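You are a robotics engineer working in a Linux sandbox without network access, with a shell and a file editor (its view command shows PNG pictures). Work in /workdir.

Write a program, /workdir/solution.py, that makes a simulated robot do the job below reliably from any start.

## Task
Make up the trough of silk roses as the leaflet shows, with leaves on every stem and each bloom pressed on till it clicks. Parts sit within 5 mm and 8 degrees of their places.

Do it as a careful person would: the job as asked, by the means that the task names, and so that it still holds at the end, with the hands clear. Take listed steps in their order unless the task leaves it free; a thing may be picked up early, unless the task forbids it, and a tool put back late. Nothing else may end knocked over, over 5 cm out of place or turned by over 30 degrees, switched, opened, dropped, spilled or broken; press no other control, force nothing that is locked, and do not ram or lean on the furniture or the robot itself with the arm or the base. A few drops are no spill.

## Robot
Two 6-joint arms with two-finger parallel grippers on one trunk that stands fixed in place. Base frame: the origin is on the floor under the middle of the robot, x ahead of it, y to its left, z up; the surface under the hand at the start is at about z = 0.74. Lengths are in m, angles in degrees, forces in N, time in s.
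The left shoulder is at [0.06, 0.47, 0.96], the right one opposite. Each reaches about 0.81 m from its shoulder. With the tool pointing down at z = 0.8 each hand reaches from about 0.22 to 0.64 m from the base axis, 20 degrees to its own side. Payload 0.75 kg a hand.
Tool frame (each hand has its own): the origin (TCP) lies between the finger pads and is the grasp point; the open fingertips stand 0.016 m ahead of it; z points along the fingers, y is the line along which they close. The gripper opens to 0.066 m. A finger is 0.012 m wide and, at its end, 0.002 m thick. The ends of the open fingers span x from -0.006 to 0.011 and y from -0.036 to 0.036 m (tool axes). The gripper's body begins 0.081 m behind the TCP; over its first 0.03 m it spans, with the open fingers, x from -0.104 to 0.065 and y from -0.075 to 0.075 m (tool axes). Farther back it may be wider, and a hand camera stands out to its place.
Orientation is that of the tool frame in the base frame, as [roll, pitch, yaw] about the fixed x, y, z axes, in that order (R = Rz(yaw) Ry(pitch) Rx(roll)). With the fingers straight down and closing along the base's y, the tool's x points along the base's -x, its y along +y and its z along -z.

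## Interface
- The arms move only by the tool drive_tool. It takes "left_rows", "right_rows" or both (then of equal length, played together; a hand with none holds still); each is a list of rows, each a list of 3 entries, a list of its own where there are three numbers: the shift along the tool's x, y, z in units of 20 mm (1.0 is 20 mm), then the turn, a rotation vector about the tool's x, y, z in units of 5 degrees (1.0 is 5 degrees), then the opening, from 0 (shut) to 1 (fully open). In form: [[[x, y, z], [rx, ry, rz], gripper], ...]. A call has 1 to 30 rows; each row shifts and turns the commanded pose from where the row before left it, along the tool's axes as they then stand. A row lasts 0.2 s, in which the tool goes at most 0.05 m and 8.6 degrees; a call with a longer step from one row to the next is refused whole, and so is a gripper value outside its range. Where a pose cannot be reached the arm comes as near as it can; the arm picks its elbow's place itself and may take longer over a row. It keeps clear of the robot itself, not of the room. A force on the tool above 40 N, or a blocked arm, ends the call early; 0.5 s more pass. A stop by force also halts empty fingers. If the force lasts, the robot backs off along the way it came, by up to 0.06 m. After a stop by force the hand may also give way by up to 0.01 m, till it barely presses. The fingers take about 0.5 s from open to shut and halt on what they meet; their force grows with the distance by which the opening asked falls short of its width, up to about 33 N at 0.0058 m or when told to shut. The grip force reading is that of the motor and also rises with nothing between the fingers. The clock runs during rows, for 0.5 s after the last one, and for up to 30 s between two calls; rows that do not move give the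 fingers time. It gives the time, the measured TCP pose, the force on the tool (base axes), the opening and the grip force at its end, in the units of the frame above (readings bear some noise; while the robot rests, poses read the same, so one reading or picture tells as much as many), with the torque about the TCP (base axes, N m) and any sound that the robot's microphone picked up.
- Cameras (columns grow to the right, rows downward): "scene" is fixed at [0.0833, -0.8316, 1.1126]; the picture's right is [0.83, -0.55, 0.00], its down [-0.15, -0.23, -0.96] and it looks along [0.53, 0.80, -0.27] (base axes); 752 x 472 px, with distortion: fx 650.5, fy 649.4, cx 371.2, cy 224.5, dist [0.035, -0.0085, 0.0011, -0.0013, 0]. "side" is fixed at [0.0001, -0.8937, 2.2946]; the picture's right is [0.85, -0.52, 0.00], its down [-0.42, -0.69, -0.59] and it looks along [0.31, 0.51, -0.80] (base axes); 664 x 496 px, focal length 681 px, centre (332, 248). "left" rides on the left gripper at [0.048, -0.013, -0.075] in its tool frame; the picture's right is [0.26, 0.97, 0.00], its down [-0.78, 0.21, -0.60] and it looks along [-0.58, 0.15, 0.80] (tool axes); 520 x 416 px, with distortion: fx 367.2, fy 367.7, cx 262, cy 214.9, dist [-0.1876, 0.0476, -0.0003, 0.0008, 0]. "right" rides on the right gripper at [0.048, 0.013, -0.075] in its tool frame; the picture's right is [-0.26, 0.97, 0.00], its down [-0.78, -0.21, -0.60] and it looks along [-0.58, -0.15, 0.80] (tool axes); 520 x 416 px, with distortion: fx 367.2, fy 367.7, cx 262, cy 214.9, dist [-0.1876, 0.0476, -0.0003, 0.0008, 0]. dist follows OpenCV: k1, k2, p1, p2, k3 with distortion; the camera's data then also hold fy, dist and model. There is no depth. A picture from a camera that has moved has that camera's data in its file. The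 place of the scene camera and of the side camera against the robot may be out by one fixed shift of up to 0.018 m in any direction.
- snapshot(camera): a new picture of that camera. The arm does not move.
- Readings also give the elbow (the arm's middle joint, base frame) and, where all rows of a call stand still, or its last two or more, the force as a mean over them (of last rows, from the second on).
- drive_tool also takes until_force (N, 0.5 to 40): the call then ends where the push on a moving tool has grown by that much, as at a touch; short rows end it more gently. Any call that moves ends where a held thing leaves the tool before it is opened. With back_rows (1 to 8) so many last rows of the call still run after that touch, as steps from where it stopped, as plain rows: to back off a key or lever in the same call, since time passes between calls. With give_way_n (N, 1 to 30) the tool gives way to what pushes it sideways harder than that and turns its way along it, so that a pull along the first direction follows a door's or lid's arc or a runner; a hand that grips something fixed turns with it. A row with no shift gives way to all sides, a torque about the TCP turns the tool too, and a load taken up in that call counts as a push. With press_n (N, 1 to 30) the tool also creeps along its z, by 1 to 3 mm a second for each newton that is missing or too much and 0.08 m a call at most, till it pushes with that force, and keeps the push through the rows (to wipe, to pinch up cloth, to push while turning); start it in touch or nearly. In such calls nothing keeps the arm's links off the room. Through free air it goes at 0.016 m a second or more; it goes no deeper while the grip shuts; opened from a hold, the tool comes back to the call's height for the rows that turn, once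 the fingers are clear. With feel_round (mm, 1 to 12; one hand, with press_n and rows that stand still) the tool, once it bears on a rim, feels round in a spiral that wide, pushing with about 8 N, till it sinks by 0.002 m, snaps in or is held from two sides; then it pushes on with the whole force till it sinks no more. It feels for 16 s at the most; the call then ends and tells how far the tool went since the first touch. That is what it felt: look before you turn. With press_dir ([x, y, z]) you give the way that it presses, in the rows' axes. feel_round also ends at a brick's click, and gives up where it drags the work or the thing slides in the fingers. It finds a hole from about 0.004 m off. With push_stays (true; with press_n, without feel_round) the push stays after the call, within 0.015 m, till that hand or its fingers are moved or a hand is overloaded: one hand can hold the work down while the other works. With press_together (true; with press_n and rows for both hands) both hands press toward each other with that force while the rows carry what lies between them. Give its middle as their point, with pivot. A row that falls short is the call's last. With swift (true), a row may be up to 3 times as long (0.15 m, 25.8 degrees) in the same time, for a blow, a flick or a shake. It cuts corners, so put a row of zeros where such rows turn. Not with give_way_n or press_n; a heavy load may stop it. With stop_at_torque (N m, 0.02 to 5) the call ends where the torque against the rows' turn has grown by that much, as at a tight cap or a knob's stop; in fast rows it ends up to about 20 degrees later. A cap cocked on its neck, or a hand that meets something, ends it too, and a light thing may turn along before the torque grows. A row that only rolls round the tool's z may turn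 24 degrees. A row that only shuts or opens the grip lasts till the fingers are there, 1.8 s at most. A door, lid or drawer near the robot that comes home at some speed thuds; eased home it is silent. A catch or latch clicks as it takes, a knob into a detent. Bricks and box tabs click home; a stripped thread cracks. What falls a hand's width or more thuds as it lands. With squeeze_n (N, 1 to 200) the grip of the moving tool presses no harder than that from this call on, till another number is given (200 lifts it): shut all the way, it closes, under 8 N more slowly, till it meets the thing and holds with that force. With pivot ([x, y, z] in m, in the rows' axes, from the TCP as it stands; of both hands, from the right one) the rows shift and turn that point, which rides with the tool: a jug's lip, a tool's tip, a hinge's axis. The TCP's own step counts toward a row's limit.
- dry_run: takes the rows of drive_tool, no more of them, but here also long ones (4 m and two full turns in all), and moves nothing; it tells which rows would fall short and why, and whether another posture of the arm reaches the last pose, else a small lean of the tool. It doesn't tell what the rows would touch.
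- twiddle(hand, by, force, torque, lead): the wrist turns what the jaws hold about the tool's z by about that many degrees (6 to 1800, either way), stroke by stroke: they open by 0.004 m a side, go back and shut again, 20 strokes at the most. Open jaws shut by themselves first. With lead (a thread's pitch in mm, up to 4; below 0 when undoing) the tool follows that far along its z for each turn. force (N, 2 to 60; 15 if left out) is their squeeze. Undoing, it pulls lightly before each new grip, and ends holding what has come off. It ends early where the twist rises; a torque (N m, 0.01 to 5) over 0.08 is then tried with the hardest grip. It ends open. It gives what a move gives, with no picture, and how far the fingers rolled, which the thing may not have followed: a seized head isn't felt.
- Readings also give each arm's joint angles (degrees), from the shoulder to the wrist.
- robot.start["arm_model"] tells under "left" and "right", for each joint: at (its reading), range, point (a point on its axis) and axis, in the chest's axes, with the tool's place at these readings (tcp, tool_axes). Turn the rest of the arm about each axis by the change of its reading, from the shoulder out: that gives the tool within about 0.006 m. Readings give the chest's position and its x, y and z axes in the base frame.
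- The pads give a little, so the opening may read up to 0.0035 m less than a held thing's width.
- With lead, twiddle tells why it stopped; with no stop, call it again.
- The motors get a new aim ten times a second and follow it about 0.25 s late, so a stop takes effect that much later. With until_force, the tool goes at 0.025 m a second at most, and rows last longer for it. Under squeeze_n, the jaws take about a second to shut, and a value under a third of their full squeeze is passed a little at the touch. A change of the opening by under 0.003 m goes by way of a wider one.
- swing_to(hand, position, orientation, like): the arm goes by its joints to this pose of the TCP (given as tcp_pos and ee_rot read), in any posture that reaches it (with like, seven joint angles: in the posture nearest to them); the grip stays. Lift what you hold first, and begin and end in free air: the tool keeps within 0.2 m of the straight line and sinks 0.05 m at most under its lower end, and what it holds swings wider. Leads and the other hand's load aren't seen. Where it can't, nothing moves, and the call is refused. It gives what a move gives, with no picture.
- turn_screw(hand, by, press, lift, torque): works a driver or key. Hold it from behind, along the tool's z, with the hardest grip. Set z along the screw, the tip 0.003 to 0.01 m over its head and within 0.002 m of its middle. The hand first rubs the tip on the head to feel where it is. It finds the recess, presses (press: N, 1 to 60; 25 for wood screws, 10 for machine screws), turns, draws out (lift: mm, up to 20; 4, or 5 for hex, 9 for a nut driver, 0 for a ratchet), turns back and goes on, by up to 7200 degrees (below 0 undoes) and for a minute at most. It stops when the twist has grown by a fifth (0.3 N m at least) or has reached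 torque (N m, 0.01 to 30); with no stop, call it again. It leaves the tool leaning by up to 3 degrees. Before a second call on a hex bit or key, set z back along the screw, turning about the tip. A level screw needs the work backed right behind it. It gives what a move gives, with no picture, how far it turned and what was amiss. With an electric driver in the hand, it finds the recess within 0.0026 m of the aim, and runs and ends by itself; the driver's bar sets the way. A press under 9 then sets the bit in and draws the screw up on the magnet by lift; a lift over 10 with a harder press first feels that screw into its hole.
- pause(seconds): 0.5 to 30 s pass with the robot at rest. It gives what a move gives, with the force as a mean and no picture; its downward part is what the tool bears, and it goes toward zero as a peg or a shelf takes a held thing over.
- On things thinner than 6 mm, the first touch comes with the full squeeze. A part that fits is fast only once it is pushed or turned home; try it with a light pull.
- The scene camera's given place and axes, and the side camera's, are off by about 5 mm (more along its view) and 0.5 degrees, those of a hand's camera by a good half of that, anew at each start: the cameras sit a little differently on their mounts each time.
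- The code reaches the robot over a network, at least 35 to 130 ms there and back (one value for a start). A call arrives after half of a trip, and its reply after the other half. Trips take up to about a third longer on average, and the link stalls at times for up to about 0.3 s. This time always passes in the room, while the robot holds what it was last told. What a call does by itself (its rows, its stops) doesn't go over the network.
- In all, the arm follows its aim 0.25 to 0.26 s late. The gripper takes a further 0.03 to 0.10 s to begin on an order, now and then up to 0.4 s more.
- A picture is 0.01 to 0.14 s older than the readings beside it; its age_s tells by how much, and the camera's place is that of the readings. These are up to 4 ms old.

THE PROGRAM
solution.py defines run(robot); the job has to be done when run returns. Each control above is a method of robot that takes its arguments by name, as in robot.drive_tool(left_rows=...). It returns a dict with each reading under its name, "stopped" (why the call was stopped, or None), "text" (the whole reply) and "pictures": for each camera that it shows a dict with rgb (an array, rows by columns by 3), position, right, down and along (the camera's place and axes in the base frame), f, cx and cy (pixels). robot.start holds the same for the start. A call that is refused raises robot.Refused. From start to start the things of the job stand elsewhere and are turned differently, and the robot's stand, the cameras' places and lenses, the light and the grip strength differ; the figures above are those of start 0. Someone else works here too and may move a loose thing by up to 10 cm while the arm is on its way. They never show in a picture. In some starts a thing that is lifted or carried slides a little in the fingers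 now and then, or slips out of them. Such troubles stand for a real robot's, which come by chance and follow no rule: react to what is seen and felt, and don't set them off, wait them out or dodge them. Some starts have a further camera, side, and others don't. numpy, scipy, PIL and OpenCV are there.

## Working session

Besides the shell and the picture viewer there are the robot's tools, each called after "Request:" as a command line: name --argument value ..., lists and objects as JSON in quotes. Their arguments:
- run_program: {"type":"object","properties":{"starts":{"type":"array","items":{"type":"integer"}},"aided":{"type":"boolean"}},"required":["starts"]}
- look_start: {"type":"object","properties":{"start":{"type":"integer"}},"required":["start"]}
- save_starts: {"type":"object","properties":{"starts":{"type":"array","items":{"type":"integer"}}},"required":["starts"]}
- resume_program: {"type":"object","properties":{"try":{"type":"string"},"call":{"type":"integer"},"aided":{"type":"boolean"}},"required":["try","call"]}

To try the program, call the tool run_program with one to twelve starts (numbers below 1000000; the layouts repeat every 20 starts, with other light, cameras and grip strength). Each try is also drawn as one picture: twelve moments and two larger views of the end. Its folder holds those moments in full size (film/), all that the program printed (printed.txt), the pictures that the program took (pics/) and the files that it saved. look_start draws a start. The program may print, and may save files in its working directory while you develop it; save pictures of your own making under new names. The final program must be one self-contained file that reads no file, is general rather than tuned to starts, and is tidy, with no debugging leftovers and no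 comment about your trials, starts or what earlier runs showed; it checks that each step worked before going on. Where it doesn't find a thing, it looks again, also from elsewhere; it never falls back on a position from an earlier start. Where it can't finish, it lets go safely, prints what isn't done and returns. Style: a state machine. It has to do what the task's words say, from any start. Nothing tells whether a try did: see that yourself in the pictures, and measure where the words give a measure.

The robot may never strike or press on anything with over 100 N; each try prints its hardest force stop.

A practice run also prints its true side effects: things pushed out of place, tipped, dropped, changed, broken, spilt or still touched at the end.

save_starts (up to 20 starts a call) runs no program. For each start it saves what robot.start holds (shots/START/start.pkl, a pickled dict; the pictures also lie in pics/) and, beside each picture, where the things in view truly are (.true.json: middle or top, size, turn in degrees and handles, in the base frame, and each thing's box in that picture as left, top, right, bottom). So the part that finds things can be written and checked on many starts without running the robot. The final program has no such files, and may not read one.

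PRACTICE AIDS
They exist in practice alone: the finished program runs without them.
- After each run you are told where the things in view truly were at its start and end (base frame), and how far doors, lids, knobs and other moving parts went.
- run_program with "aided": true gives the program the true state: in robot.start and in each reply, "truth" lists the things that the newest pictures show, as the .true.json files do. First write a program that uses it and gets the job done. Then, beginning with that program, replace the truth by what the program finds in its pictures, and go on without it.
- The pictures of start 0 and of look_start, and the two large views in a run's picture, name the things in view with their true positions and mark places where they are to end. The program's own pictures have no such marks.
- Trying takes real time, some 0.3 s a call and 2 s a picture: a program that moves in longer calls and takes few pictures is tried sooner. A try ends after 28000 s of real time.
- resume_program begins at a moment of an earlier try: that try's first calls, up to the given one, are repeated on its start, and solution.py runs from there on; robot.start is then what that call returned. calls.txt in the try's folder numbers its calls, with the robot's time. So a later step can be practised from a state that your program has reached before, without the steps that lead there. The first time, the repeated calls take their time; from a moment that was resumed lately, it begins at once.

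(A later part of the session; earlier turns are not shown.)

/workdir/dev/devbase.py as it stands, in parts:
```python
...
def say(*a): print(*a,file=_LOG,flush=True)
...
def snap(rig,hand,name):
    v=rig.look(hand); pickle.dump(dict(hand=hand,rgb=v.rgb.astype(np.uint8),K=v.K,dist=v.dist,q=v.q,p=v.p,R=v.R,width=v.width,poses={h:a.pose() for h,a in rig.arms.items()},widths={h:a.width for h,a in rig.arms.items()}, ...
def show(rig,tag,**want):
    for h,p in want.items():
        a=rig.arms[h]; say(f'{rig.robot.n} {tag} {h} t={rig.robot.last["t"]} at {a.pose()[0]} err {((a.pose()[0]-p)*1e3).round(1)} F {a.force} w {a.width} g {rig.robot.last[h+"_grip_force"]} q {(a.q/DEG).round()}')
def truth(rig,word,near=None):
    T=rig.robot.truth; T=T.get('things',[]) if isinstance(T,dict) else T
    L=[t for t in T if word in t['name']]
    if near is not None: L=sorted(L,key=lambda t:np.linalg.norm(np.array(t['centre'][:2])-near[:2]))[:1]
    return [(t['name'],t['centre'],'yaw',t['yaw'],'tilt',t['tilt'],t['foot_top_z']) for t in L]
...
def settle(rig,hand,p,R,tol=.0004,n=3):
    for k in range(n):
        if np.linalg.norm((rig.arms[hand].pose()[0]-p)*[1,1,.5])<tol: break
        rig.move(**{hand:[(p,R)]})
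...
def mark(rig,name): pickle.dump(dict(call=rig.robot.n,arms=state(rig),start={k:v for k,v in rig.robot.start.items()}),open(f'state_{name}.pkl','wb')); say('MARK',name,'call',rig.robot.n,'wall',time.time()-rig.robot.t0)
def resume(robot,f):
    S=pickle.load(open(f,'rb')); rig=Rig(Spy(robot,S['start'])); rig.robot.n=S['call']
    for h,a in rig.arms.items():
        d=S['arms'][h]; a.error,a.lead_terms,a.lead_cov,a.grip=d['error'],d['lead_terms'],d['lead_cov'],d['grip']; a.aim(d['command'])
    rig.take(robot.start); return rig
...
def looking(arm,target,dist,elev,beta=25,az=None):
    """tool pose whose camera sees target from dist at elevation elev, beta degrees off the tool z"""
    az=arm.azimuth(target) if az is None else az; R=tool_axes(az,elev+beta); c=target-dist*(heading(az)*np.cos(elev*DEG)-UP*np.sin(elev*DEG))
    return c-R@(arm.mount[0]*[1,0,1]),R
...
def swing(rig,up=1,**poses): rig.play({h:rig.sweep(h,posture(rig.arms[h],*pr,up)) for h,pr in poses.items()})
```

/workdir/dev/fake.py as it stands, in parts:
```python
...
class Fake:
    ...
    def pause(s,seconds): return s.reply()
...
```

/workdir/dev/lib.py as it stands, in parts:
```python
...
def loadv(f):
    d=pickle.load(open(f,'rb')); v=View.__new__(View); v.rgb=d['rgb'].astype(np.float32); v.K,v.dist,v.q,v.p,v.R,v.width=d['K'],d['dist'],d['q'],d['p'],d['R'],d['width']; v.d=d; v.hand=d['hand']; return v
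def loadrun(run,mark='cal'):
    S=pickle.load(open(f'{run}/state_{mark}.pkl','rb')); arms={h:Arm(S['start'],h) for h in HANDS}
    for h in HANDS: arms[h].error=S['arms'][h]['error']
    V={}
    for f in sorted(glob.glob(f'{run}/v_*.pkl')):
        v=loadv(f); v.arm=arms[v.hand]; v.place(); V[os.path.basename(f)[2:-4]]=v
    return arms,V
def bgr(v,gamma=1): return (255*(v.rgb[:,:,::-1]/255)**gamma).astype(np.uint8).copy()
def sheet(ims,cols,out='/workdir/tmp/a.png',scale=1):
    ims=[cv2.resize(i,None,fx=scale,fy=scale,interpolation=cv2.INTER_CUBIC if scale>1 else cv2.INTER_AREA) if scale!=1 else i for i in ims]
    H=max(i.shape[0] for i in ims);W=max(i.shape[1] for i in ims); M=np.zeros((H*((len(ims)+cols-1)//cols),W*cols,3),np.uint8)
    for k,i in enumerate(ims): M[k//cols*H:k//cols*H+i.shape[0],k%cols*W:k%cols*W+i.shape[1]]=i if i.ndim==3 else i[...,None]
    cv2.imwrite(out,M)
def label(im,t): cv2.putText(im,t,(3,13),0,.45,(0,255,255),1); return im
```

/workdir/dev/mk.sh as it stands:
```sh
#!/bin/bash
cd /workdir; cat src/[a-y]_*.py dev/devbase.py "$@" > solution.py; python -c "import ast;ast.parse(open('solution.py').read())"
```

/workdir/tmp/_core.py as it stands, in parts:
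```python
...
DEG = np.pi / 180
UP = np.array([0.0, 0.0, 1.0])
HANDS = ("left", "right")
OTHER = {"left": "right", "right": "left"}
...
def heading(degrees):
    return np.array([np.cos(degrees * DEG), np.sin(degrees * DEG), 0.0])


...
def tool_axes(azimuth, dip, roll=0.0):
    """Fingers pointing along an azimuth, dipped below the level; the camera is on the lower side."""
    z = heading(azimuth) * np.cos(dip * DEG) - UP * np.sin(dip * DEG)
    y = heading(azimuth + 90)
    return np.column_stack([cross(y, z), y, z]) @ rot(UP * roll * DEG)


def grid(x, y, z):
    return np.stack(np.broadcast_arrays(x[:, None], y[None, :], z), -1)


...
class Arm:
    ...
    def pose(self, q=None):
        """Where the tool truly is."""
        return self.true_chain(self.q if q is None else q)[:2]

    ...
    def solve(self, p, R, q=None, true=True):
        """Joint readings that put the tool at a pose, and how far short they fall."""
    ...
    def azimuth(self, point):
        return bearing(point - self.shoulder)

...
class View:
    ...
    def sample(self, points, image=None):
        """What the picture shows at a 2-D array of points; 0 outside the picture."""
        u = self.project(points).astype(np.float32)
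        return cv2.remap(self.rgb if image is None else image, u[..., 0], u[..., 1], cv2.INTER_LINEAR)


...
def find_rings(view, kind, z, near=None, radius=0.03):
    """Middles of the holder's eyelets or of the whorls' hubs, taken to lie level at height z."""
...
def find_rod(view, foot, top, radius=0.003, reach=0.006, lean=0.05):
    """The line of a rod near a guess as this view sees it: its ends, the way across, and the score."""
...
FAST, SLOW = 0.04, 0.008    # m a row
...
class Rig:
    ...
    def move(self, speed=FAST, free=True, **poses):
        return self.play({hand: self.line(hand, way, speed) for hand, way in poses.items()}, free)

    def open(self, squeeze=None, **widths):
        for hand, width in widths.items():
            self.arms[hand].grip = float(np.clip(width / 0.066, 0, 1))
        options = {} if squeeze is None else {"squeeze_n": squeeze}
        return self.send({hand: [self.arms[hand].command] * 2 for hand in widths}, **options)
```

```bash
cd /workdir && cat >> dev/devbase.py <<'E'
def meet(guess,planes,spread=.004):
    N=np.array([n for _,n in planes]); b=np.array([(p-guess)@n for p,n in planes])
    return guess+np.linalg.solve(N.T@N+(np.eye(3)*(.0003/spread)**2),N.T@b)
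def tr(rig,word,near): return [(t[1],t[5],t[6]) for t in truth(rig,word,np.array(near))]
E
cat > dev/e8.py <<'E'
def main(robot):
    rig=resume(robot,'/workdir/runs/011_start1/state_stem1.pkl'); A=rig.arms; L,Rt=A['left'],A['right']
    p,R=L.pose(); rig.move(left=[(p+[-.05,.03,.1],R)]); rig.open(left=.066)
    top=np.array([.579,.159,.923]); W=np.array([.47,.255,.767])
    swing(rig,left=looking(L,top-[0,0,.03],.13,15,30,-10),right=looking(Rt,top-[0,0,.03],.22,12,30))
    pl=[]
    for h in HANDS:
        F,T,s,sc=find_rod(snap(rig,h,'t0'),top-[0,0,.09],top-[0,0,.01]); pl.append((T+[0,0,.01],s)); say(h,T,sc)
    top=meet(top,pl); say('top',top)
    az=L.azimuth(W)+30; R=tool_axes(az,42); tip=np.array([.005,0,.011]); G=W-[0,0,.004]-R@tip
    swing(rig,left=(G+[-.01,0,.06],R),right=looking(Rt,W,.26,22,30)); v=snap(rig,'left','w0'); c=find_rings(v,'hub',.767,W,.02); say('hub',c); snap(rig,'right','w0')
    if c: W=c[0]; G=W-[0,0,.004]-R@tip
    rig.open(left=.03); rig.move(left=[(G+[0,0,.015],R)]); rig.move(SLOW,left=[(G,R)]); settle(rig,'left',G,R); show(rig,'at',left=G); [snap(rig,h,'w1') for h in HANDS]
    rig.open(squeeze=12,left=0); show(rig,'shut',left=G); [snap(rig,h,'w2') for h in HANDS]; say(tr(rig,'whorl',W)); p,Rn=L.pose(); hub=Rn.T@(W-[0,0,.018]-p); hub[1]=0
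    R2=tool_axes(L.azimuth(top),42); H=top-R2@hub
    rig.move(.015,False,left=[(G+[0,0,.04],R)]); snap(rig,'right','w3'); say(tr(rig,'whorl',W))
    rig.move(left=[(G*[1,1,0]+[0,0,.98],R),(H+[0,0,.025],R2)],right=[looking(Rt,top,.2,10,30)]); rig.move(SLOW,left=[(H+[0,0,.004],R2)]); settle(rig,'left',H+[0,0,.004],R2); [snap(rig,h,'w4') for h in HANDS]; mark(rig,'whorl')
    fw,sd=heading(L.azimuth(top)),heading(L.azimuth(top)+90)
    for k,(a,b) in enumerate([(0,0),(2,0),(-2,0),(0,2),(0,-2),(0,3.5),(0,0)]):
        T=H+(fw*a+sd*b)*.001; rig.move(SLOW,left=[(T+[0,0,.004],R2)]); settle(rig,'left',T+[0,0,.004],R2); p,Rn=L.pose(); d0=p+Rn@hub-top; snap(rig,'right',f'wc{k}')
        rig.move(.003,False,left=[(T-[0,0,.007 if k<6 else .016],R2)]); p,Rn=L.pose(); d=p+Rn@hub-top; snap(rig,'right',f'wd{k}')
        say(rig.robot.n,(a,b),'before',(np.array([d0@fw,d0@sd,d0[2]])*1e3).round(1),'after',(np.array([d@fw,d@sd,d[2]])*1e3).round(1),tr(rig,'whorl',top))
        if k<6: rig.move(SLOW,False,left=[(p*[1,1,0]+[0,0,H[2]+.012],R2)])
    rig.move(.005,False,left=[(H-[0,0,.04],R2)]); show(rig,'down',left=H-[0,0,.04]); snap(rig,'right','w5'); say(tr(rig,'whorl',top),tr(rig,'stem',top))
    rig.open(left=.028); rig.move(.015,left=[(L.pose()[0]-fw*.05+[0,0,.04],R2)]); [snap(rig,h,'w6') for h in HANDS]; say(tr(rig,'whorl',top),tr(rig,'stem',top)); rig.open(left=.066); mark(rig,'whorl1')
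    B=np.array([.535,-.31,.793]); R=tool_axes(Rt.azimuth(B)-20,52)
    rig.move(left=[(np.array([.42,.22,1.02]),L.pose()[1])],right=[(np.array([.42,-.2,1.0]),Rt.pose()[1])])
    swing(rig,right=(B+[-.02,0,.07],R)); snap(rig,'right','b0'); say(tr(rig,'bloom',B))
    t=tr(rig,'bloom',B)
    if t and abs(t[0][0][1]-B[1])<.01: B[:2]=t[0][0][:2]
    rig.move(right=[(B+[0,0,.03],R)]); snap(rig,'right','b1'); rig.move(SLOW,right=[(B,R)]); settle(rig,'right',B,R); snap(rig,'right','b2'); show(rig,'at',right=B)
    rig.open(squeeze=12,right=0); show(rig,'shut',right=B); snap(rig,'right','b3'); say(tr(rig,'bloom',B)); p,Rn=Rt.pose(); cal=Rn.T@(B*[1,1,0]+[0,0,.761]-p)
    rig.move(.01,False,right=[(B+[0,0,.04],R)]); show(rig,'lift',right=B+[0,0,.04]); snap(rig,'right','b4'); say(tr(rig,'bloom',B))
    M=np.array([.45,0,.98]); R2=tool_axes(Rt.azimuth(M)+10,52)
    rig.move(right=[(B+[-.03,0,.15],R),(M-R2@cal,R2)]); swing(rig,left=looking(L,M+[0,0,.015],.17,0,28)); [snap(rig,h,'b5') for h in HANDS]; say(tr(rig,'bloom',M)); rig.robot.pause(seconds=.5); mark(rig,'bloom')
E
dev/mk.sh dev/e8.py; cd dev; python fake.py 1 /workdir/runs/011_start1/state_stem1.pkl; grep -E "^[0-9]+ (at|lift|down)" ../tmp/fake_start1/log.txt | cut -c1-160
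```

```text
EXC                            ^^^^^^^^
AssertionError: ('no posture', array([0.3982, 0.0625, 1.0016]))

t 103.80000000000001 min wrist {'left': -39, 'right': 15} min elbow {'left': 89, 'right': 54}
 main(robot)
         ~~~~^^^^^^^
  File "/workdir/solution.py", line 727, in main
    rig.move(right=[(B+[-.03,0,.15],R),(M-R2@cal,R2)]); swing(rig,left=looking(L,M+[0,0,.015],.17,0,28)); [snap(rig,h,'b5') for h in HANDS]; say(tr(rig,'bloom',M)); rig.robot.pause(seconds=.5); mark(rig,'bloom')
                                                        ~~~~~^^^^^^^^^^^^^^^^^^^^^^^^^^^^^^^^^^^^^^^^^^^
  File "/workdir/solution.py", line 688, in swing
    def swing(rig,up=1,**poses): rig.play({h:rig.sweep(h,posture(rig.arms[h],*pr,up)) for h,pr in poses.items()})
                                                         ~~~~~~~^^^^^^^^^^^^^^^^^^^^
  File "/workdir/solution.py", line 687, in posture
    b=min(best,key=lambda b:b[:2]); assert not b[0],('no posture',p); return b[2]
                                           ^^^^^^^^
AssertionError: ('no posture', array([0.3982, 0.0625, 1.0016]))


200 at left t=14.6 at [0.4653 0.2548 0.7748] err [ 0.1 -0.   0.7] F [0 0 0] w 0.03 g 0 q [  40.   32.  123. -110.   33.  151.]
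253 down left t=76.8 at [0.5751 0.1616 0.9091] err [0.1 0.2 0.4] F [0 0 0] w 0.0 g 0 q [30. 27. 94.  4. 10.  1.]
269 at right t=96.2 at [ 0.5354 -0.3099  0.7935] err [0.4 0.1 0.5] F [0 0 0] w 0.066 g 0 q [ 25.  30. 113. -80.  15. 104.]
272 lift right t=99.6 at [ 0.5354 -0.3099  0.8335] err [0.4 0.1 0.5] F [0 0 0] w 0.0 g 0 q [ 25.  24. 112. -62.  17.  85.]
```

```bash
cd /workdir && sed -i 's/looking(L,M+\[0,0,.015\],.17,0,28)/looking(L,M+[0,0,.015],.17,3,35,-65)/' dev/e8.py && dev/mk.sh dev/e8.py; cd dev; python fake.py 1 /workdir/runs/011_start1/state_stem1.pkl | cut -c1-200
```

```text
t 106.60000000000001 min wrist {'left': -39, 'right': 15} min elbow {'left': 89, 'right': 54}
```

Request:
resume_program --try "011_start1" --call 188 --aided true

```text
start 1: the program ran to its end; ended at 376 s after 97 calls; force stops 0; side effects: rt bloom5 is still touched; picture: runs/012_start1/film.png
truly, at the start (base frame, m): stoneware trough middle [0.58, 0.01, 0.778], turned -90.0 degrees; green stem holder middle [0.46, 0.01, 0.776], turned -90.0 degrees; short stem middle [0.55, 0.343, 0.822], turned -90.0 degrees; leaf whorl middle [0.47, 0.405, 0.758], turned -90.0 degrees; medium stem middle [0.552, 0.416, 0.838], turned -90.0 degrees; leaf whorl middle [0.47, 0.33, 0.758], turned -73.0 degrees; long stem middle [0.618, 0.415, 0.853], turned -90.0 degrees; leaf whorl middle [0.47, 0.255, 0.758], turned -56.0 degrees; long stem middle [0.621, 0.271, 0.852], turned -90.0 degrees; leaf whorl middle [0.44, -0.235, 0.758], turned -39.0 degrees; medium stem middle [0.622, 0.344, 0.838], turned -90.0 degrees; leaf whorl middle [0.44, -0.31, 0.758], turned -22.0 degrees; short stem middle [0.55, 0.271, 0.822], turned -90.0 degrees; leaf whorl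 middle [0.44, -0.385, 0.758], turned -5.0 degrees; cream rose bloom middle [0.621, -0.235, 0.782], turned -90.0 degrees; red rose bloom middle [0.536, -0.388, 0.782], turned -40.0 degrees
truly, at the end (base frame, m): stoneware trough middle [0.58, 0.01, 0.778], turned -90.0 degrees; green stem holder middle [0.579, 0.009, 0.796], turned -90.0 degrees; short stem middle [0.55, 0.343, 0.822], turned -90.0 degrees; leaf whorl middle [0.47, 0.405, 0.758], turned -90.0 degrees; medium stem middle [0.552, 0.416, 0.838], turned -90.0 degrees; leaf whorl middle [0.47, 0.33, 0.758], turned -73.0 degrees; long stem middle [0.618, 0.415, 0.853], turned -90.0 degrees; leaf whorl middle [0.579, 0.159, 0.889], turned -90.0 degrees; long stem middle [0.62, 0.271, 0.852], turned -90.0 degrees; leaf whorl middle [0.44, -0.235, 0.758], turned -39.0 degrees; medium stem middle [0.622, 0.344, 0.838], turned -90.0 degrees; leaf whorl middle [0.44, -0.31, 0.758], turned -22.0 degrees; short stem middle [0.579, 0.159, 0.853], turned -99.0 degrees; leaf whorl middle [0.44, -0.385, 0.758], turned -5.0 degrees; cream rose bloom middle [0.621, -0.235, 0.782], turned -90.0 degrees; red rose bloom middle [0.536, -0.388, 0.782], turned -40.0 degrees
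```

```bash
cd /workdir && cut -c1-200 runs/012_start1/log.txt; cd dev; python - <<'E'
from lib import *
R='/workdir/runs/012_start1/'
ims=[label(bgr(loadv(R+'v_'+f+'.pkl'),.8)[::-1,::-1].copy(),f) for f in ['t0_left','w2_left','w4_right','b0_right','b3_right','b5_left']]
sheet(ims,3)
E
```

```text
left [0.579  0.1591 0.913 ] 0.8072769
right [0.579 0.159 0.913] 0.78021264
top [0.579  0.1591 0.923 ]
hub []
202 at left t=267.5 at [0.4655 0.255  0.7743] err [0.3 0.2 0.2] F [ 2.1 -1.3 -0.6] w 0.0299 g 0.1 q [  40.   33.  123. -110.   33.  151.]
205 shut left t=269.6 at [0.4655 0.2546 0.7746] err [ 0.4 -0.2  0.5] F [ 3.4 -2.8  0.4] w 0.012 g 9.9 q [  40.   33.  123. -110.   33.  151.]
[([0.47, 0.254, 0.758], 1, [0.749, 0.768])]
[([0.469, 0.255, 0.796], 0, [0.787, 0.806])]
MARK whorl call 215 wall 27.33606219291687
219 (0, 0) before [-0.3 -0.1  3.8] after [ 0.4  0.1 -7. ] [([0.578, 0.159, 0.925], 0, [0.916, 0.935])]
225 (2, 0) before [1.8 0.  3.6] after [ 0.4  0.1 -7.9] [([0.579, 0.158, 0.925], 1, [0.915, 0.934])]
233 (-2, 0) before [-1.4  0.4  5.1] after [-2.7 -0.8 -7.8] [([0.575, 0.16, 0.925], 0, [0.916, 0.934])]
241 (0, 2) before [0.1 2.9 4.5] after [-0.2  2.9 -7.7] [([0.579, 0.161, 0.925], 0, [0.916, 0.934])]
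248 (0, -2) before [ 0.3 -2.2  4.4] after [ 0.  -1.9 -7.4] [([0.577, 0.157, 0.925], 0, [0.916, 0.935])]
254 (0, 3.5) before [-0.4  3.6  4.2] after [-0.5  3.7 -7.6] [([0.579, 0.162, 0.925], 0, [0.916, 0.934])]
259 (0, 0) before [0.2 0.  4.1] after [ -0.8   0.8 -16.8] [([0.578, 0.16, 0.916], 0, [0.906, 0.925])]
260 down left t=343.4 at [0.5751 0.1614 0.9085] err [-0.1  0.  -0.1] F [ 0.1  0.3 -0.5] w 0.012 g 10.8 q [30. 27. 94.  3. 10.  2.]
[([0.578, 0.159, 0.892], 0, [0.883, 0.902])] [([0.579, 0.159, 0.853], 1, [0.784, 0.923])]
[([0.579, 0.159, 0.889], 0, [0.88, 0.898])] [([0.579, 0.159, 0.853], 0, [0.784, 0.923])]
MARK whorl1 call 266 wall 90.11542892456055
[([0.536, -0.388, 0.782], 0, [0.761, 0.802])]
276 at right t=363.5 at [ 0.5362 -0.3089  0.7938] err [1.2 1.1 0.8] F [ 2.6  0.4 -0.9] w 0.0658 g 0.0 q [ 25.  30. 113. -82.  15. 106.]
277 shut right t=365.5 at [ 0.536  -0.3092  0.7937] err [1.  0.8 0.7] F [ 3.1  0.7 -0.1] w 0.0478 g 12.1 q [ 25.  30. 113. -81.  15. 105.]
[([0.536, -0.388, 0.782], 0, [0.761, 0.802])]
279 lift right t=368.1 at [ 0.5368 -0.3105  0.8336] err [ 1.8 -0.5  0.6] F [ 5.1  3.3 -1. ] w 0.0478 g 12.0 q [ 25.  24. 112. -64.  16.  86.]
[([0.536, -0.388, 0.782], 0, [0.761, 0.802])]
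[([0.621, -0.235, 0.782], 0, [0.761, 0.802])]
MARK bloom call 285 wall 109.88788509368896
```

View /workdir/tmp/a.png

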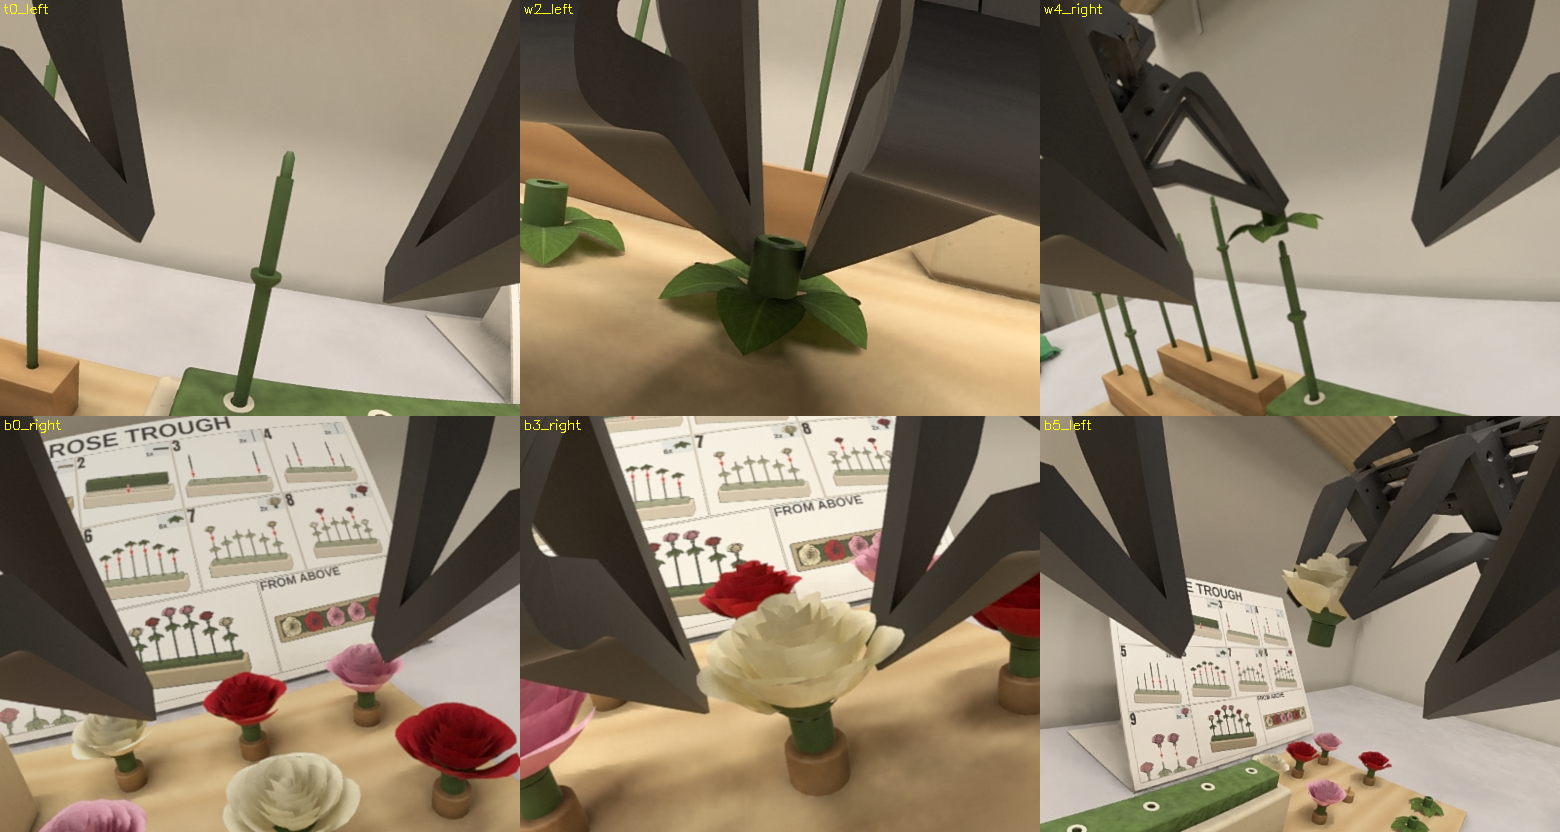

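```bash
cd /workdir && cat > dev/e9.py <<'E'
def press(rig,h,H,R,tag,pt):
    a=rig.arms[h]
    for dz in(0,.005,.010,.014,.018,.022,.027,.032):
        r=rig.move(.003,False,**{h:[(H-[0,0,dz],R)]}); p,Rn=a.pose(); say(rig.robot.n,tag,dz,'got',((p-H)*1e3).round(1),'F',a.force,'w',a.width,'dip',round(np.arcsin(-Rn[2,2])/DEG,1),tr(rig,'bloom',H)); snap(rig,OTHER[h],f'{tag}{int(dz*1000):02d}')
        if 'click' in r['text']: say({k:v for k,v in r.items() if 'sound' in k or 'heard' in k}); break
    rig.move(.003,False,**{h:[a.pose()]})
def main(robot):
    rig=resume(robot,'/workdir/runs/012_start1/state_bloom.pkl'); A=rig.arms; L,Rt=A['left'],A['right']
    M=np.array([.45,0,.98]); p,R=Rt.pose(); cal=R.T@(M-p); R2=tool_axes(85,52); rig.move(right=[(M-R2@cal,R2)])
    tip=np.array([.004,0,.009]); RL=tool_axes(-85,-12); G=M+[0,0,.007]-RL@tip
    rig.move(left=[(L.pose()[0]+[0,.07,0],L.pose()[1])]); swing(rig,-1,left=(G+[0,.07,-.02],RL)); p,R=Rt.pose(); M=p+R@cal; pl=[]
    for h in HANDS:
        F,T,s,sc=find_rod(snap(rig,h,'c0'),M+[0,0,.002],M+[0,0,.013],.006,lean=.1); pl.append(((F+T)/2-[0,0,.0075],s)); say(h,((F+T)/2-M)@s*1e3,s,sc)
    G=M+[0,0,.007]-RL@tip; rig.open(left=.026); rig.move(SLOW,left=[(G+[0,.035,-.008],RL),(G,RL)]); settle(rig,'left',G,RL); show(rig,'at',left=G,right=M-R2@cal); [snap(rig,h,'c1') for h in HANDS]
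    rig.open(squeeze=20,left=0); show(rig,'shut',left=G,right=M-R2@cal); [snap(rig,h,'c2') for h in HANDS]; p,R=L.pose(); cal=R.T@(M-p); cal[1]=0
    rig.open(right=.066); rig.move(.015,right=[(Rt.pose()[0]+[0,-.06,.05],R2)]); [snap(rig,h,'c3') for h in HANDS]
    top=np.array([.579,.159,.923]); RL=tool_axes(-10,-12); H=top-RL@cal
    rig.move(left=[(H+[-.02,0,.06],RL)],right=[looking(Rt,top,.2,10,30)]); rig.move(SLOW,left=[(H+[0,0,.004],RL)]); settle(rig,'left',H+[0,0,.004],RL); v=snap(rig,'right','c4'); snap(rig,'left','c4')
    p,R=L.pose(); c=p+R@cal; F,T,s,sc=find_rod(v,c+[0,0,.002],c+[0,0,.013],.006,lean=.1); say('calyx',((F+T)/2-c)@s*1e3,sc); F,T,s,sc=find_rod(v,top-[0,0,.09],top-[0,0,.01]); say('stem',(T-top)@s*1e3,sc); mark(rig,'hover')
    press(rig,'left',H,RL,'p',cal); rig.open(left=.026); rig.move(.015,left=[(L.pose()[0]-heading(-10)*.07,RL)]); snap(rig,'right','c5'); say(tr(rig,'bloom',top),tr(rig,'stem',top),tr(rig,'whorl',top))
    S=np.array([.55,.343,.753]); RL=tool_axes(L.azimuth(S),22); G=S+[0,0,.115]-RL@tip*.5
    rig.move(left=[(np.array([.44,.3,.95]),RL),(G-heading(L.azimuth(S))*.04,RL)],right=[(np.array([.42,-.12,1.02]),Rt.pose()[1])]); rig.move(SLOW,left=[(G,RL)]); settle(rig,'left',G,RL); rig.open(squeeze=200,left=0); show(rig,'stem',left=G); p,R=L.pose(); foot=R.T@(S-p); ax=R.T@UP
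    rig.move(.012,False,left=[(G+[0,0,.05],RL)]); M=np.array([.42,0,.87]); R2=tool_axes(-75,22); RR=tool_axes(75,15); G=M+[0,0,.07]-RR@tip*.5
    rig.move(left=[(np.array([.44,.3,.97]),RL),(M-R2@foot,R2)]); swing(rig,-1,right=(G-heading(75)*.07,RR)); v=snap(rig,'right','s0'); p,R=L.pose(); M=p+R@foot
    F,T,s,sc=find_rod(v,M+[0,0,.03],M+[0,0,.1]); say('rod',(F-M)@s*1e3,(T-M)@s*1e3,sc); G=M+[0,0,.07]-RR@tip*.5+s*(((F+T)/2-M)@s)
    rig.open(right=.026); rig.move(SLOW,right=[(G,RR)]); settle(rig,'right',G,RR); rig.open(squeeze=200,right=0); show(rig,'took',right=G,left=p); p,R=Rt.pose(); foot=R.T@(M-p); foot[1]=0; say(tr(rig,'stem',M))
    rig.open(left=.066); rig.move(.015,left=[(L.pose()[0]+[-.02,.08,.03],R2)]); say(tr(rig,'stem',M)); hole=np.array([.579,-.141,.8243]); RR=tool_axes(10,15); H=hole-RR@foot
    rig.move(right=[(H+[-.02,0,.05],RR)]); swing(rig,left=looking(L,hole+[0,0,.02],.22,24,28)); rig.move(SLOW,right=[(H+[0,0,.012],RR)]); v=snap(rig,'left','s1'); p,R=Rt.pose(); c=p+R@foot
    F,T,s,sc=find_rod(v,c+[0,0,.004],c+[0,0,.06]); e=find_rings(v,'eyelet',.8243,hole,.02); say('foot',(F-c)@s*1e3,(T-c)@s*1e3,sc,e); H=H+s*((e[0]-hole)@s-(F-c)@s if e else 0)
    rig.move(SLOW,right=[(H+[0,0,.004],RR)]); settle(rig,'right',H+[0,0,.004],RR); snap(rig,'left','s2'); rig.move(.003,False,right=[(H-[0,0,.01],RR)]); show(rig,'in',right=H-[0,0,.01])
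    if Rt.pose()[0][2]>H[2]-.005: return
    rig.move(.005,False,right=[(H-[0,0,.04],RR)]); show(rig,'deep',right=H-[0,0,.04]); rig.open(right=.026); rig.move(.015,right=[(Rt.pose()[0]+[-.07,-.01,.03],RR)]); rig.open(right=.066); snap(rig,'left','s3'); say(tr(rig,'stem',hole)); mark(rig,'stem6')
    top=hole+[0,0,.099]; B=np.array([.621,-.235,.797]); R=tool_axes(Rt.azimuth(B),58); ob=looking(L,top,.2,10,30)
    rig.move(right=[(np.array([.47,-.25,.97]),RR)],left=[ob]); swing(rig,right=(B+[-.02,0,.07],R)); pl=[]
    F,T,s,sc=find_rod(snap(rig,'left','t1'),top-[0,0,.09],top-[0,0,.01]); top=top+s*((T-top)@s); snap(rig,'right','d0')
    rig.move(SLOW,right=[(B+[0,0,.03],R),(B,R)]); settle(rig,'right',B,R); rig.open(squeeze=20,right=0); show(rig,'shut',right=B); p,Rn=Rt.pose(); cal=Rn.T@(B*[1,1,0]+[0,0,.761]-p); cal[1]=0
    rig.move(.01,False,right=[(B+[0,0,.04],R)]); R2=tool_axes(Rt.azimuth(top),58); H=top-R2@cal; rig.move(right=[(B+[-.02,0,.19],R),(H+[0,0,.02],R2)]); p,Rn=Rt.pose(); c=p+Rn@cal; pl=[];pt=[]
    for h in HANDS:
        v=snap(rig,h,'d1'); F,T,s,sc=find_rod(v,c+[0,0,.002],c+[0,0,.013],.006,lean=.1); pl.append(((F+T)/2-[0,0,.0075],s)); F,T,s,sc2=find_rod(v,top-[0,0,.04],top-[0,0,.01]); pt.append((T+[0,0,.01],s)); say(h,sc,sc2)
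    c2,t2=meet(c,pl),meet(top,pt); say('calyx',(c2-c)*1e3,'top',t2); H=H+((t2-top)-(c2-c))*[1,1,0]
    rig.move(SLOW,right=[(H+[0,0,.004],R2)]); settle(rig,'right',H+[0,0,.004],R2); [snap(rig,h,'d2') for h in HANDS]; mark(rig,'hover6')
    press(rig,'right',H,R2,'q',cal); rig.open(right=.066); rig.move(.015,right=[(Rt.pose()[0]+[-.03,-.02,.06],R2)]); [snap(rig,h,'d3') for h in HANDS]; say(tr(rig,'bloom',top),tr(rig,'stem',top))
E
dev/mk.sh dev/e9.py; cd dev; python fake.py 1 /workdir/runs/012_start1/state_bloom.pkl | cut -c1-200;  grep -E "^[0-9]+ (at|lift|down|took|stem|in|shut)" ../tmp/fake_start1/log.txt | cut -c1-160
```

```text
t 150.60000000000005 min wrist {'left': -85, 'right': -51} min elbow {'left': 53, 'right': 54}
295 at left t=19.0 at [0.4486 0.0099 0.9945] err [-0.3  0.3  0.7] F [0 0 0] w 0.026 g 0 q [ 35.  38.  94. -48. -72.  36.]
295 at right t=19.0 at [0.4484 0.0005 1.0227] err [-0.2 -0.2 -0. ] F [0 0 0] w 0.0 g 0 q [ 43.  32.  58.  27.  61. -46.]
298 shut left t=20.0 at [0.4486 0.0099 0.9945] err [-0.3  0.3  0.7] F [0 0 0] w 0.0 g 0 q [ 35.  38.  94. -48. -72.  36.]
298 shut right t=20.0 at [0.4484 0.0005 1.0227] err [-0.2 -0.2 -0. ] F [0 0 0] w 0.0 g 0 q [ 43.  32.  58.  27.  61. -46.]
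337 stem left t=65.6 at [0.5469 0.3442 0.8719] err [0.2 0.3 0.4] F [0 0 0] w 0.0 g 0 q [ 13.  23. 129.   3. -41.   1.]
345 took right t=83.0 at [ 0.4206 -0.0042  0.9429] err [-0.  -0.3 -0.1] F [0 0 0] w 0.0 g 0 q [ 42.  28. 105. -56. -40.  43.]
345 took left t=83.0 at [0.4198 0.0035 0.9889] err [0. 0. 0.] F [0 0 0] w 0.0 g 0 q [ 42.  21. 100. -76. -30.  66.]
355 in right t=102.6 at [ 0.5746 -0.1418  0.887 ] err [-0.2 -0.  -0.2] F [0 0 0] w 0.0 g 0 q [ 43.  38.  99.  51. -43. -31.]
367 shut right t=122.2 at [ 0.6212 -0.2348  0.7974] err [0.2 0.2 0.4] F [0 0 0] w 0.0 g 0 q [23. 44. 81. -1. 23.  4.]
```

Request:
resume_program --try "012_start1" --call 285 --aided true

```text
start 1: the program ran to its end; ended at 547 s after 115 calls; force stops 0; side effects: none; picture: runs/013_start1/film.png
truly, at the start (base frame, m): stoneware trough middle [0.58, 0.01, 0.778], turned -90.0 degrees; green stem holder middle [0.46, 0.01, 0.776], turned -90.0 degrees; short stem middle [0.55, 0.343, 0.822], turned -90.0 degrees; leaf whorl middle [0.47, 0.405, 0.758], turned -90.0 degrees; medium stem middle [0.552, 0.416, 0.838], turned -90.0 degrees; leaf whorl middle [0.47, 0.33, 0.758], turned -73.0 degrees; long stem middle [0.618, 0.415, 0.853], turned -90.0 degrees; leaf whorl middle [0.47, 0.255, 0.758], turned -56.0 degrees; long stem middle [0.621, 0.271, 0.852], turned -90.0 degrees; leaf whorl middle [0.44, -0.235, 0.758], turned -39.0 degrees; medium stem middle [0.622, 0.344, 0.838], turned -90.0 degrees; leaf whorl middle [0.44, -0.31, 0.758], turned -22.0 degrees; short stem middle [0.55, 0.271, 0.822], turned -90.0 degrees; leaf whorl middle [0.44, -0.385, 0.758], turned -5.0 degrees; cream rose bloom middle [0.621, -0.235, 0.782], turned -90.0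 degrees; red rose bloom middle [0.536, -0.388, 0.782], turned -40.0 degrees
truly, at the end (base frame, m): stoneware trough middle [0.58, 0.01, 0.778], turned -90.0 degrees; green stem holder middle [0.58, 0.009, 0.796], turned -90.0 degrees; short stem middle [0.579, -0.139, 0.853], turned 154.0 degrees; leaf whorl middle [0.47, 0.405, 0.758], turned -90.0 degrees; medium stem middle [0.552, 0.416, 0.838], turned -90.0 degrees; leaf whorl middle [0.47, 0.33, 0.758], turned -73.0 degrees; long stem middle [0.618, 0.415, 0.853], turned -90.0 degrees; leaf whorl middle [0.581, 0.158, 0.889], turned -83.0 degrees; long stem middle [0.62, 0.271, 0.852], turned -90.0 degrees; leaf whorl middle [0.44, -0.235, 0.758], turned -39.0 degrees; medium stem middle [0.622, 0.344, 0.838], turned -90.0 degrees; leaf whorl middle [0.44, -0.31, 0.758], turned -22.0 degrees; short stem middle [0.581, 0.159, 0.853], turned -92.0 degrees; leaf whorl middle [0.44, -0.385, 0.758], turned -5.0 degrees; cream rose bloom middle [0.579, -0.137, 0.935], turned -79.0 degrees; red rose bloom middle [0.536, -0.388, 0.782], turned -40.0 degrees
```

```bash
cd /workdir && cut -c1-220 runs/013_start1/log.txt; cd dev; python - <<'E'
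from lib import *
R='/workdir/runs/013_start1/'
ims=[label(bgr(loadv(R+'v_'+f+'.pkl'),.8)[::-1,::-1].copy(),f) for f in ['c0_left','c2_right','c4_right','c5_right','d2_right','d3_left']]
sheet(ims,3)
E
```

```text
left -4.09424378275869 [-0.9939 -0.1102  0.    ] 0.4705063
right -0.6141666531563054 [ 0.9528 -0.3038  0.    ] 0.50621104
295 at left t=397.3 at [0.4505 0.0096 0.9911] err [ 0.7 -0.1  0. ] F [ 1.3 -2.8 -1.9] w 0.0255 g 0.1 q [ 34.  39.  94. -48. -72.  36.]
295 at right t=397.3 at [0.4497 0.0011 1.0184] err [ 0.3 -0.   0.8] F [1.6 1.  0.2] w 0.0478 g 11.8 q [ 43.  33.  58.  28.  60. -46.]
298 shut left t=398.8 at [0.4516 0.0109 0.9914] err [1.9 1.1 0.3] F [ 3.2 -0.9 -1.3] w 0.0107 g 17.2 q [ 34.  39.  94. -48. -72.  36.]
298 shut right t=398.8 at [0.4484 0.0019 1.0184] err [-1.   0.8  0.8] F [ 0.9  1.8 -0.2] w 0.0476 g 11.6 q [ 43.  33.  58.  28.  60. -46.]
calyx 0.0 0.0
stem -0.134045338630688 0.48268294
MARK hover call 308 wall 26.69285011291504
309 p 0 got [0.7 1.2 0.3] F [1.6 0.1 0.4] w 0.0104 dip -11.9 [([0.621, -0.235, 0.782], 0, [0.761, 0.802])]
311 p 0.005 got [ 0.4  0.3 -5.6] F [ 0.6 -2.4 -2.4] w 0.0104 dip -12.0 [([0.621, -0.235, 0.782], 0, [0.761, 0.802])]
313 p 0.01 got [ 0.4  0.7 -9.7] F [-2.1  2.2 -0.9] w 0.0104 dip -12.0 [([0.621, -0.235, 0.782], 0, [0.761, 0.802])]
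315 p 0.014 got [  1.2   0.7 -14.2] F [ 3.1 -2.3 -3.2] w 0.0104 dip -12.1 [([0.621, -0.235, 0.782], 0, [0.761, 0.802])]
   call 317 drive_tool t 419.5 | None | ['heard: snap']
317 p 0.018 got [  0.3  -0.1 -14.9] F [ 1.3 -1.6 -1.6] w 0.0104 dip -12.5 [([0.621, -0.235, 0.782], 0, [0.761, 0.802])]
319 p 0.022 got [  1.1  -0.6 -15.4] F [ 1.2 -0.6  0.1] w 0.0104 dip -12.6 [([0.621, -0.235, 0.782], 0, [0.761, 0.802])]
321 p 0.027 got [  1.3  -0.7 -15.8] F [-0.4  1.   3.3] w 0.0104 dip -13.6 [([0.621, -0.235, 0.782], 0, [0.761, 0.802])]
323 p 0.032 got [  1.6  -0.6 -16.9] F [-4.6  3.9  7.6] w 0.0104 dip -13.7 [([0.621, -0.235, 0.782], 0, [0.761, 0.802])]
[([0.621, -0.235, 0.782], 0, [0.761, 0.802])] [([0.578, 0.158, 0.853], 2, [0.784, 0.923])] [([0.576, 0.158, 0.889], 2, [0.879, 0.899])]
334 stem left t=443.7 at [0.5471 0.3443 0.8719] err [0.4 0.5 0.4] F [ 0.7 -0.5  0. ] w 0.0047 g 25.5 q [ 13.  24. 129.   3. -41.   1.]
rod -1.3618421286344635 -1.772818514704728 0.77400225
343 took right t=464.7 at [ 0.4176 -0.0027  0.9442] err [ 0.2 -0.2 -0.2] F [1.1 0.8 0.2] w 0.0039 g 25.5 q [ 43.  28. 105. -56. -40.  42.]
343 took left t=464.7 at [0.4202 0.0029 0.9916] err [ 0.3 -0.4  1.4] F [-1.7  1.3  0.2] w 0.0049 g 25.0 q [ 42.  21. 100. -77. -31.  67.]
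[([0.419, -0.001, 0.942], 1, [0.872, 1.011])]
[([0.418, -0.002, 0.942], 3, [0.872, 1.012])]
foot -0.49787172973154187 1.2896553903818622 0.4452752 [array([ 0.5783, -0.14  ,  0.8243])]
355 in right t=487.5 at [ 0.576  -0.1403  0.89  ] err [1.  1.6 2.8] F [-0.4  0.5 -2. ] w 0.0031 g 24.9 q [ 42.  38.  99.  51. -43. -30.]
356 deep right t=490.5 at [ 0.5767 -0.1413  0.8608] err [1.7 0.6 3.6] F [ 1.  -0.9  0.2] w 0.0031 g 25.0 q [ 42.  42.  99.  48. -46. -26.]
[([0.579, -0.14, 0.853], 0, [0.784, 0.923])]
MARK stem6 call 360 wall 93.56322050094604
369 shut right t=511.1 at [ 0.6209 -0.2337  0.7976] err [-0.1  1.3  0.6] F [-4.3 -1.9 -0.4] w 0.0478 g 19.9 q [23. 44. 81. -1. 23.  4.]
left 0.48552704 0.7621202
right 0.28174558 0.2037582
calyx [ 2.1091 -0.14    0.    ] top [ 0.5801 -0.1393  0.9233]
MARK hover6 call 379 wall 110.95149874687195
380 q 0 got [0.8 0.5 0.9] F [9.9 5.3 2.9] w 0.0478 dip 57.8 [([0.581, -0.139, 0.945], 0, [0.924, 0.966])]
382 q 0.005 got [ 0.  -0.3 -4.6] F [-7.1 -4.5 -5.3] w 0.0478 dip 58.0 [([0.58, -0.14, 0.94], 0, [0.919, 0.96])]
384 q 0.01 got [-0.5  0.4 -8.6] F [-2.5 -0.9 -0.6] w 0.0478 dip 58.1 [([0.58, -0.139, 0.936], 0, [0.915, 0.957])]
   call 386 drive_tool t 530.8 | None | ['heard: snap']
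386 q 0.014 got [ 1.2  0.7 -9.7] F [8.4 5.1 2.9] w 0.0478 dip 57.4 [([0.582, -0.139, 0.935], 0, [0.914, 0.956])]
388 q 0.018 got [  2.2   1.5 -10.4] F [3.6 2.4 4.4] w 0.0476 dip 57.0 [([0.582, -0.138, 0.934], 1, [0.913, 0.956])]
390 q 0.022 got [  2.4   1.3 -12.1] F [ 1.5 -0.4  2.4] w 0.0468 dip 56.8 [([0.582, -0.139, 0.934], 1, [0.913, 0.955])]
392 q 0.027 got [  3.6   2.4 -12.7] F [4.8 2.7 5.6] w 0.0465 dip 56.0 [([0.583, -0.138, 0.934], 1, [0.913, 0.956])]
394 q 0.032 got [  3.1   4.1 -14.1] F [3.1 2.  6.2] w 0.046 dip 55.6 [([0.583, -0.136, 0.934], 2, [0.912, 0.956])]
[([0.579, -0.137, 0.935], 2, [0.913, 0.956])] [([0.579, -0.139, 0.853], 2, [0.784, 0.923])]
```

View /workdir/tmp/a.png

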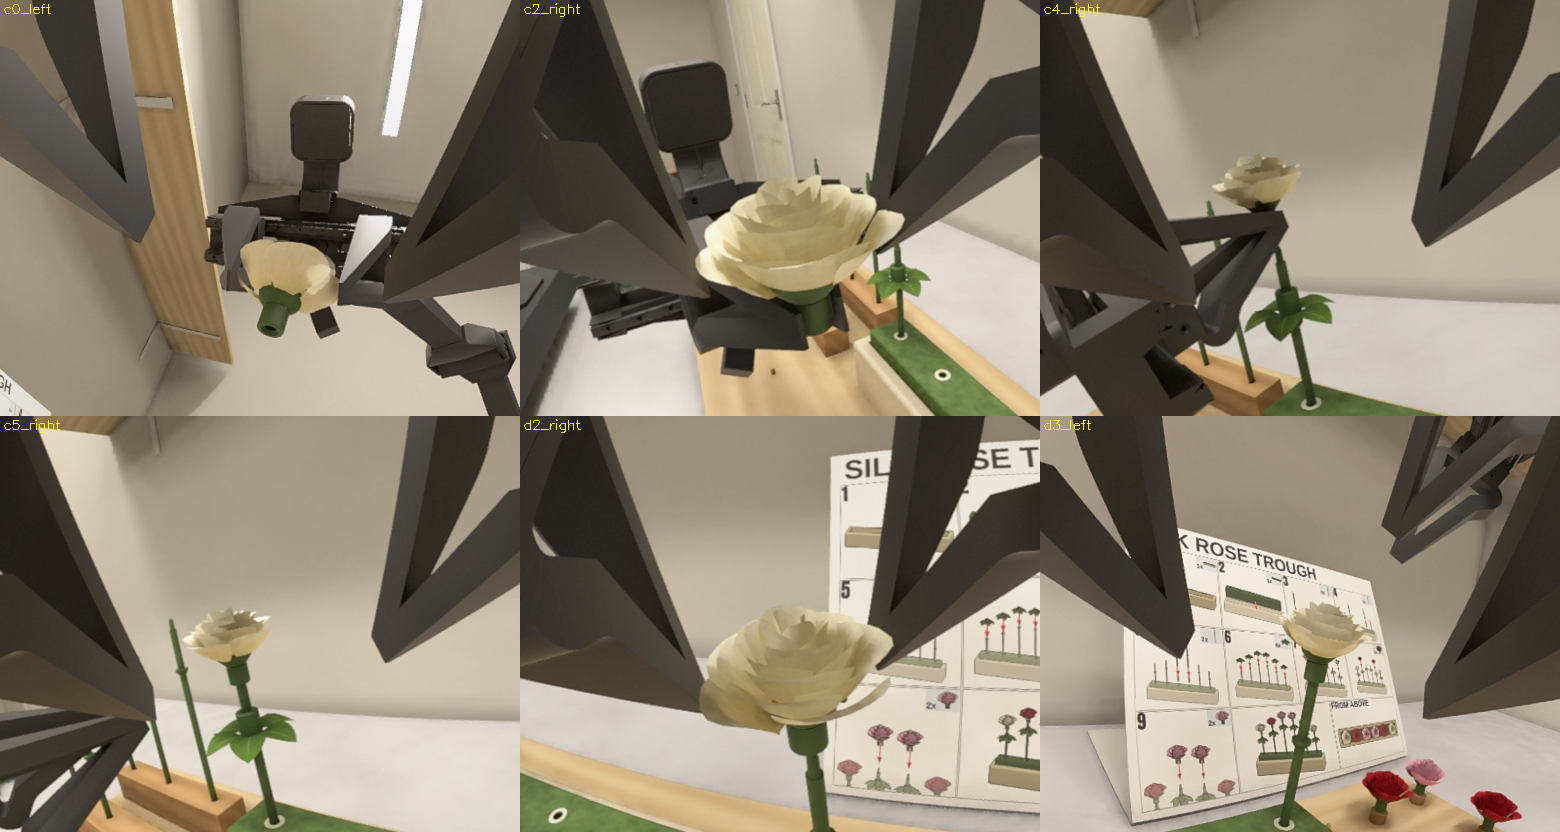

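```bash
cd /workdir/dev && cat > s1.py <<'E'
from lib import *
arms,V=loadrun('/workdir/runs/008_start0'); V=[v for k,v in V.items() if k[0]=='s']
x,y=np.arange(.38,.72,.001),np.arange(-.5,.55,.001)
def seen(v):
    m=v.rgb.max(2); dark=(m<95)&(m-v.rgb.min(2)<.3*m+4); return 1-cv2.dilate(cv2.morphologyEx(dark.astype(np.float32),cv2.MORPH_OPEN,np.ones((5,5))),np.ones((7,7)))
out=[]
for z in(.807,.79):
    S=0;N=0;E=0
    for v in V:
        P=grid(x,y,z); im=v.sample(P); w=cv2.erode(v.sample(P,seen(v)),np.ones((3,3)))*((v.p[2]-z)/np.linalg.norm(P-v.p,axis=-1)>.35); S=S+im*w[...,None]; N=N+w
        g=np.log(cv2.GaussianBlur(im,(0,0),.7)+10); e=np.hypot(*np.gradient(g,axis=(0,1))).max(-1); E=E+w*e/(e+.04)
    out.append((S/(N[...,None]+1e-6))[::-1,::-1,::-1].astype(np.uint8))
    if z>.8: out.append(np.clip(E/(N+1)*400,0,255)[::-1,::-1].astype(np.uint8)); print(N[::40,::80].round())
sheet(out,1)
E
python s1.py
```

```text
[[ 4.  9.  8.  8. 11. 13. 14. 14. 15.  9.  8.  9.  6.  2.]
 [ 4.  9.  9. 11. 15. 16. 15. 16. 18. 12. 11. 10.  8.  4.]
 [ 6.  9. 12. 11. 15. 18. 19. 18. 19. 13. 12. 10.  7.  3.]
 [ 4.  9. 11. 10. 15. 18. 19. 19. 17. 11.  9. 10.  6.  3.]
 [ 3.  7. 10. 10. 14. 16. 18. 18. 12. 13. 10. 10.  6.  4.]
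 [ 4.  6.  8. 10. 11. 13. 17. 16. 11. 12. 11. 10.  5.  4.]
 [ 4.  6.  7. 10. 10. 11. 16. 13.  9. 10. 10.  6.  6.  6.]
 [ 4.  6.  4.  9.  9. 12. 14. 11.  9. 10.  9.  4.  6.  5.]
 [ 4.  5.  4.  8.  9. 12.  9.  8.  8.  9.  6.  4.  4.  5.]]
```

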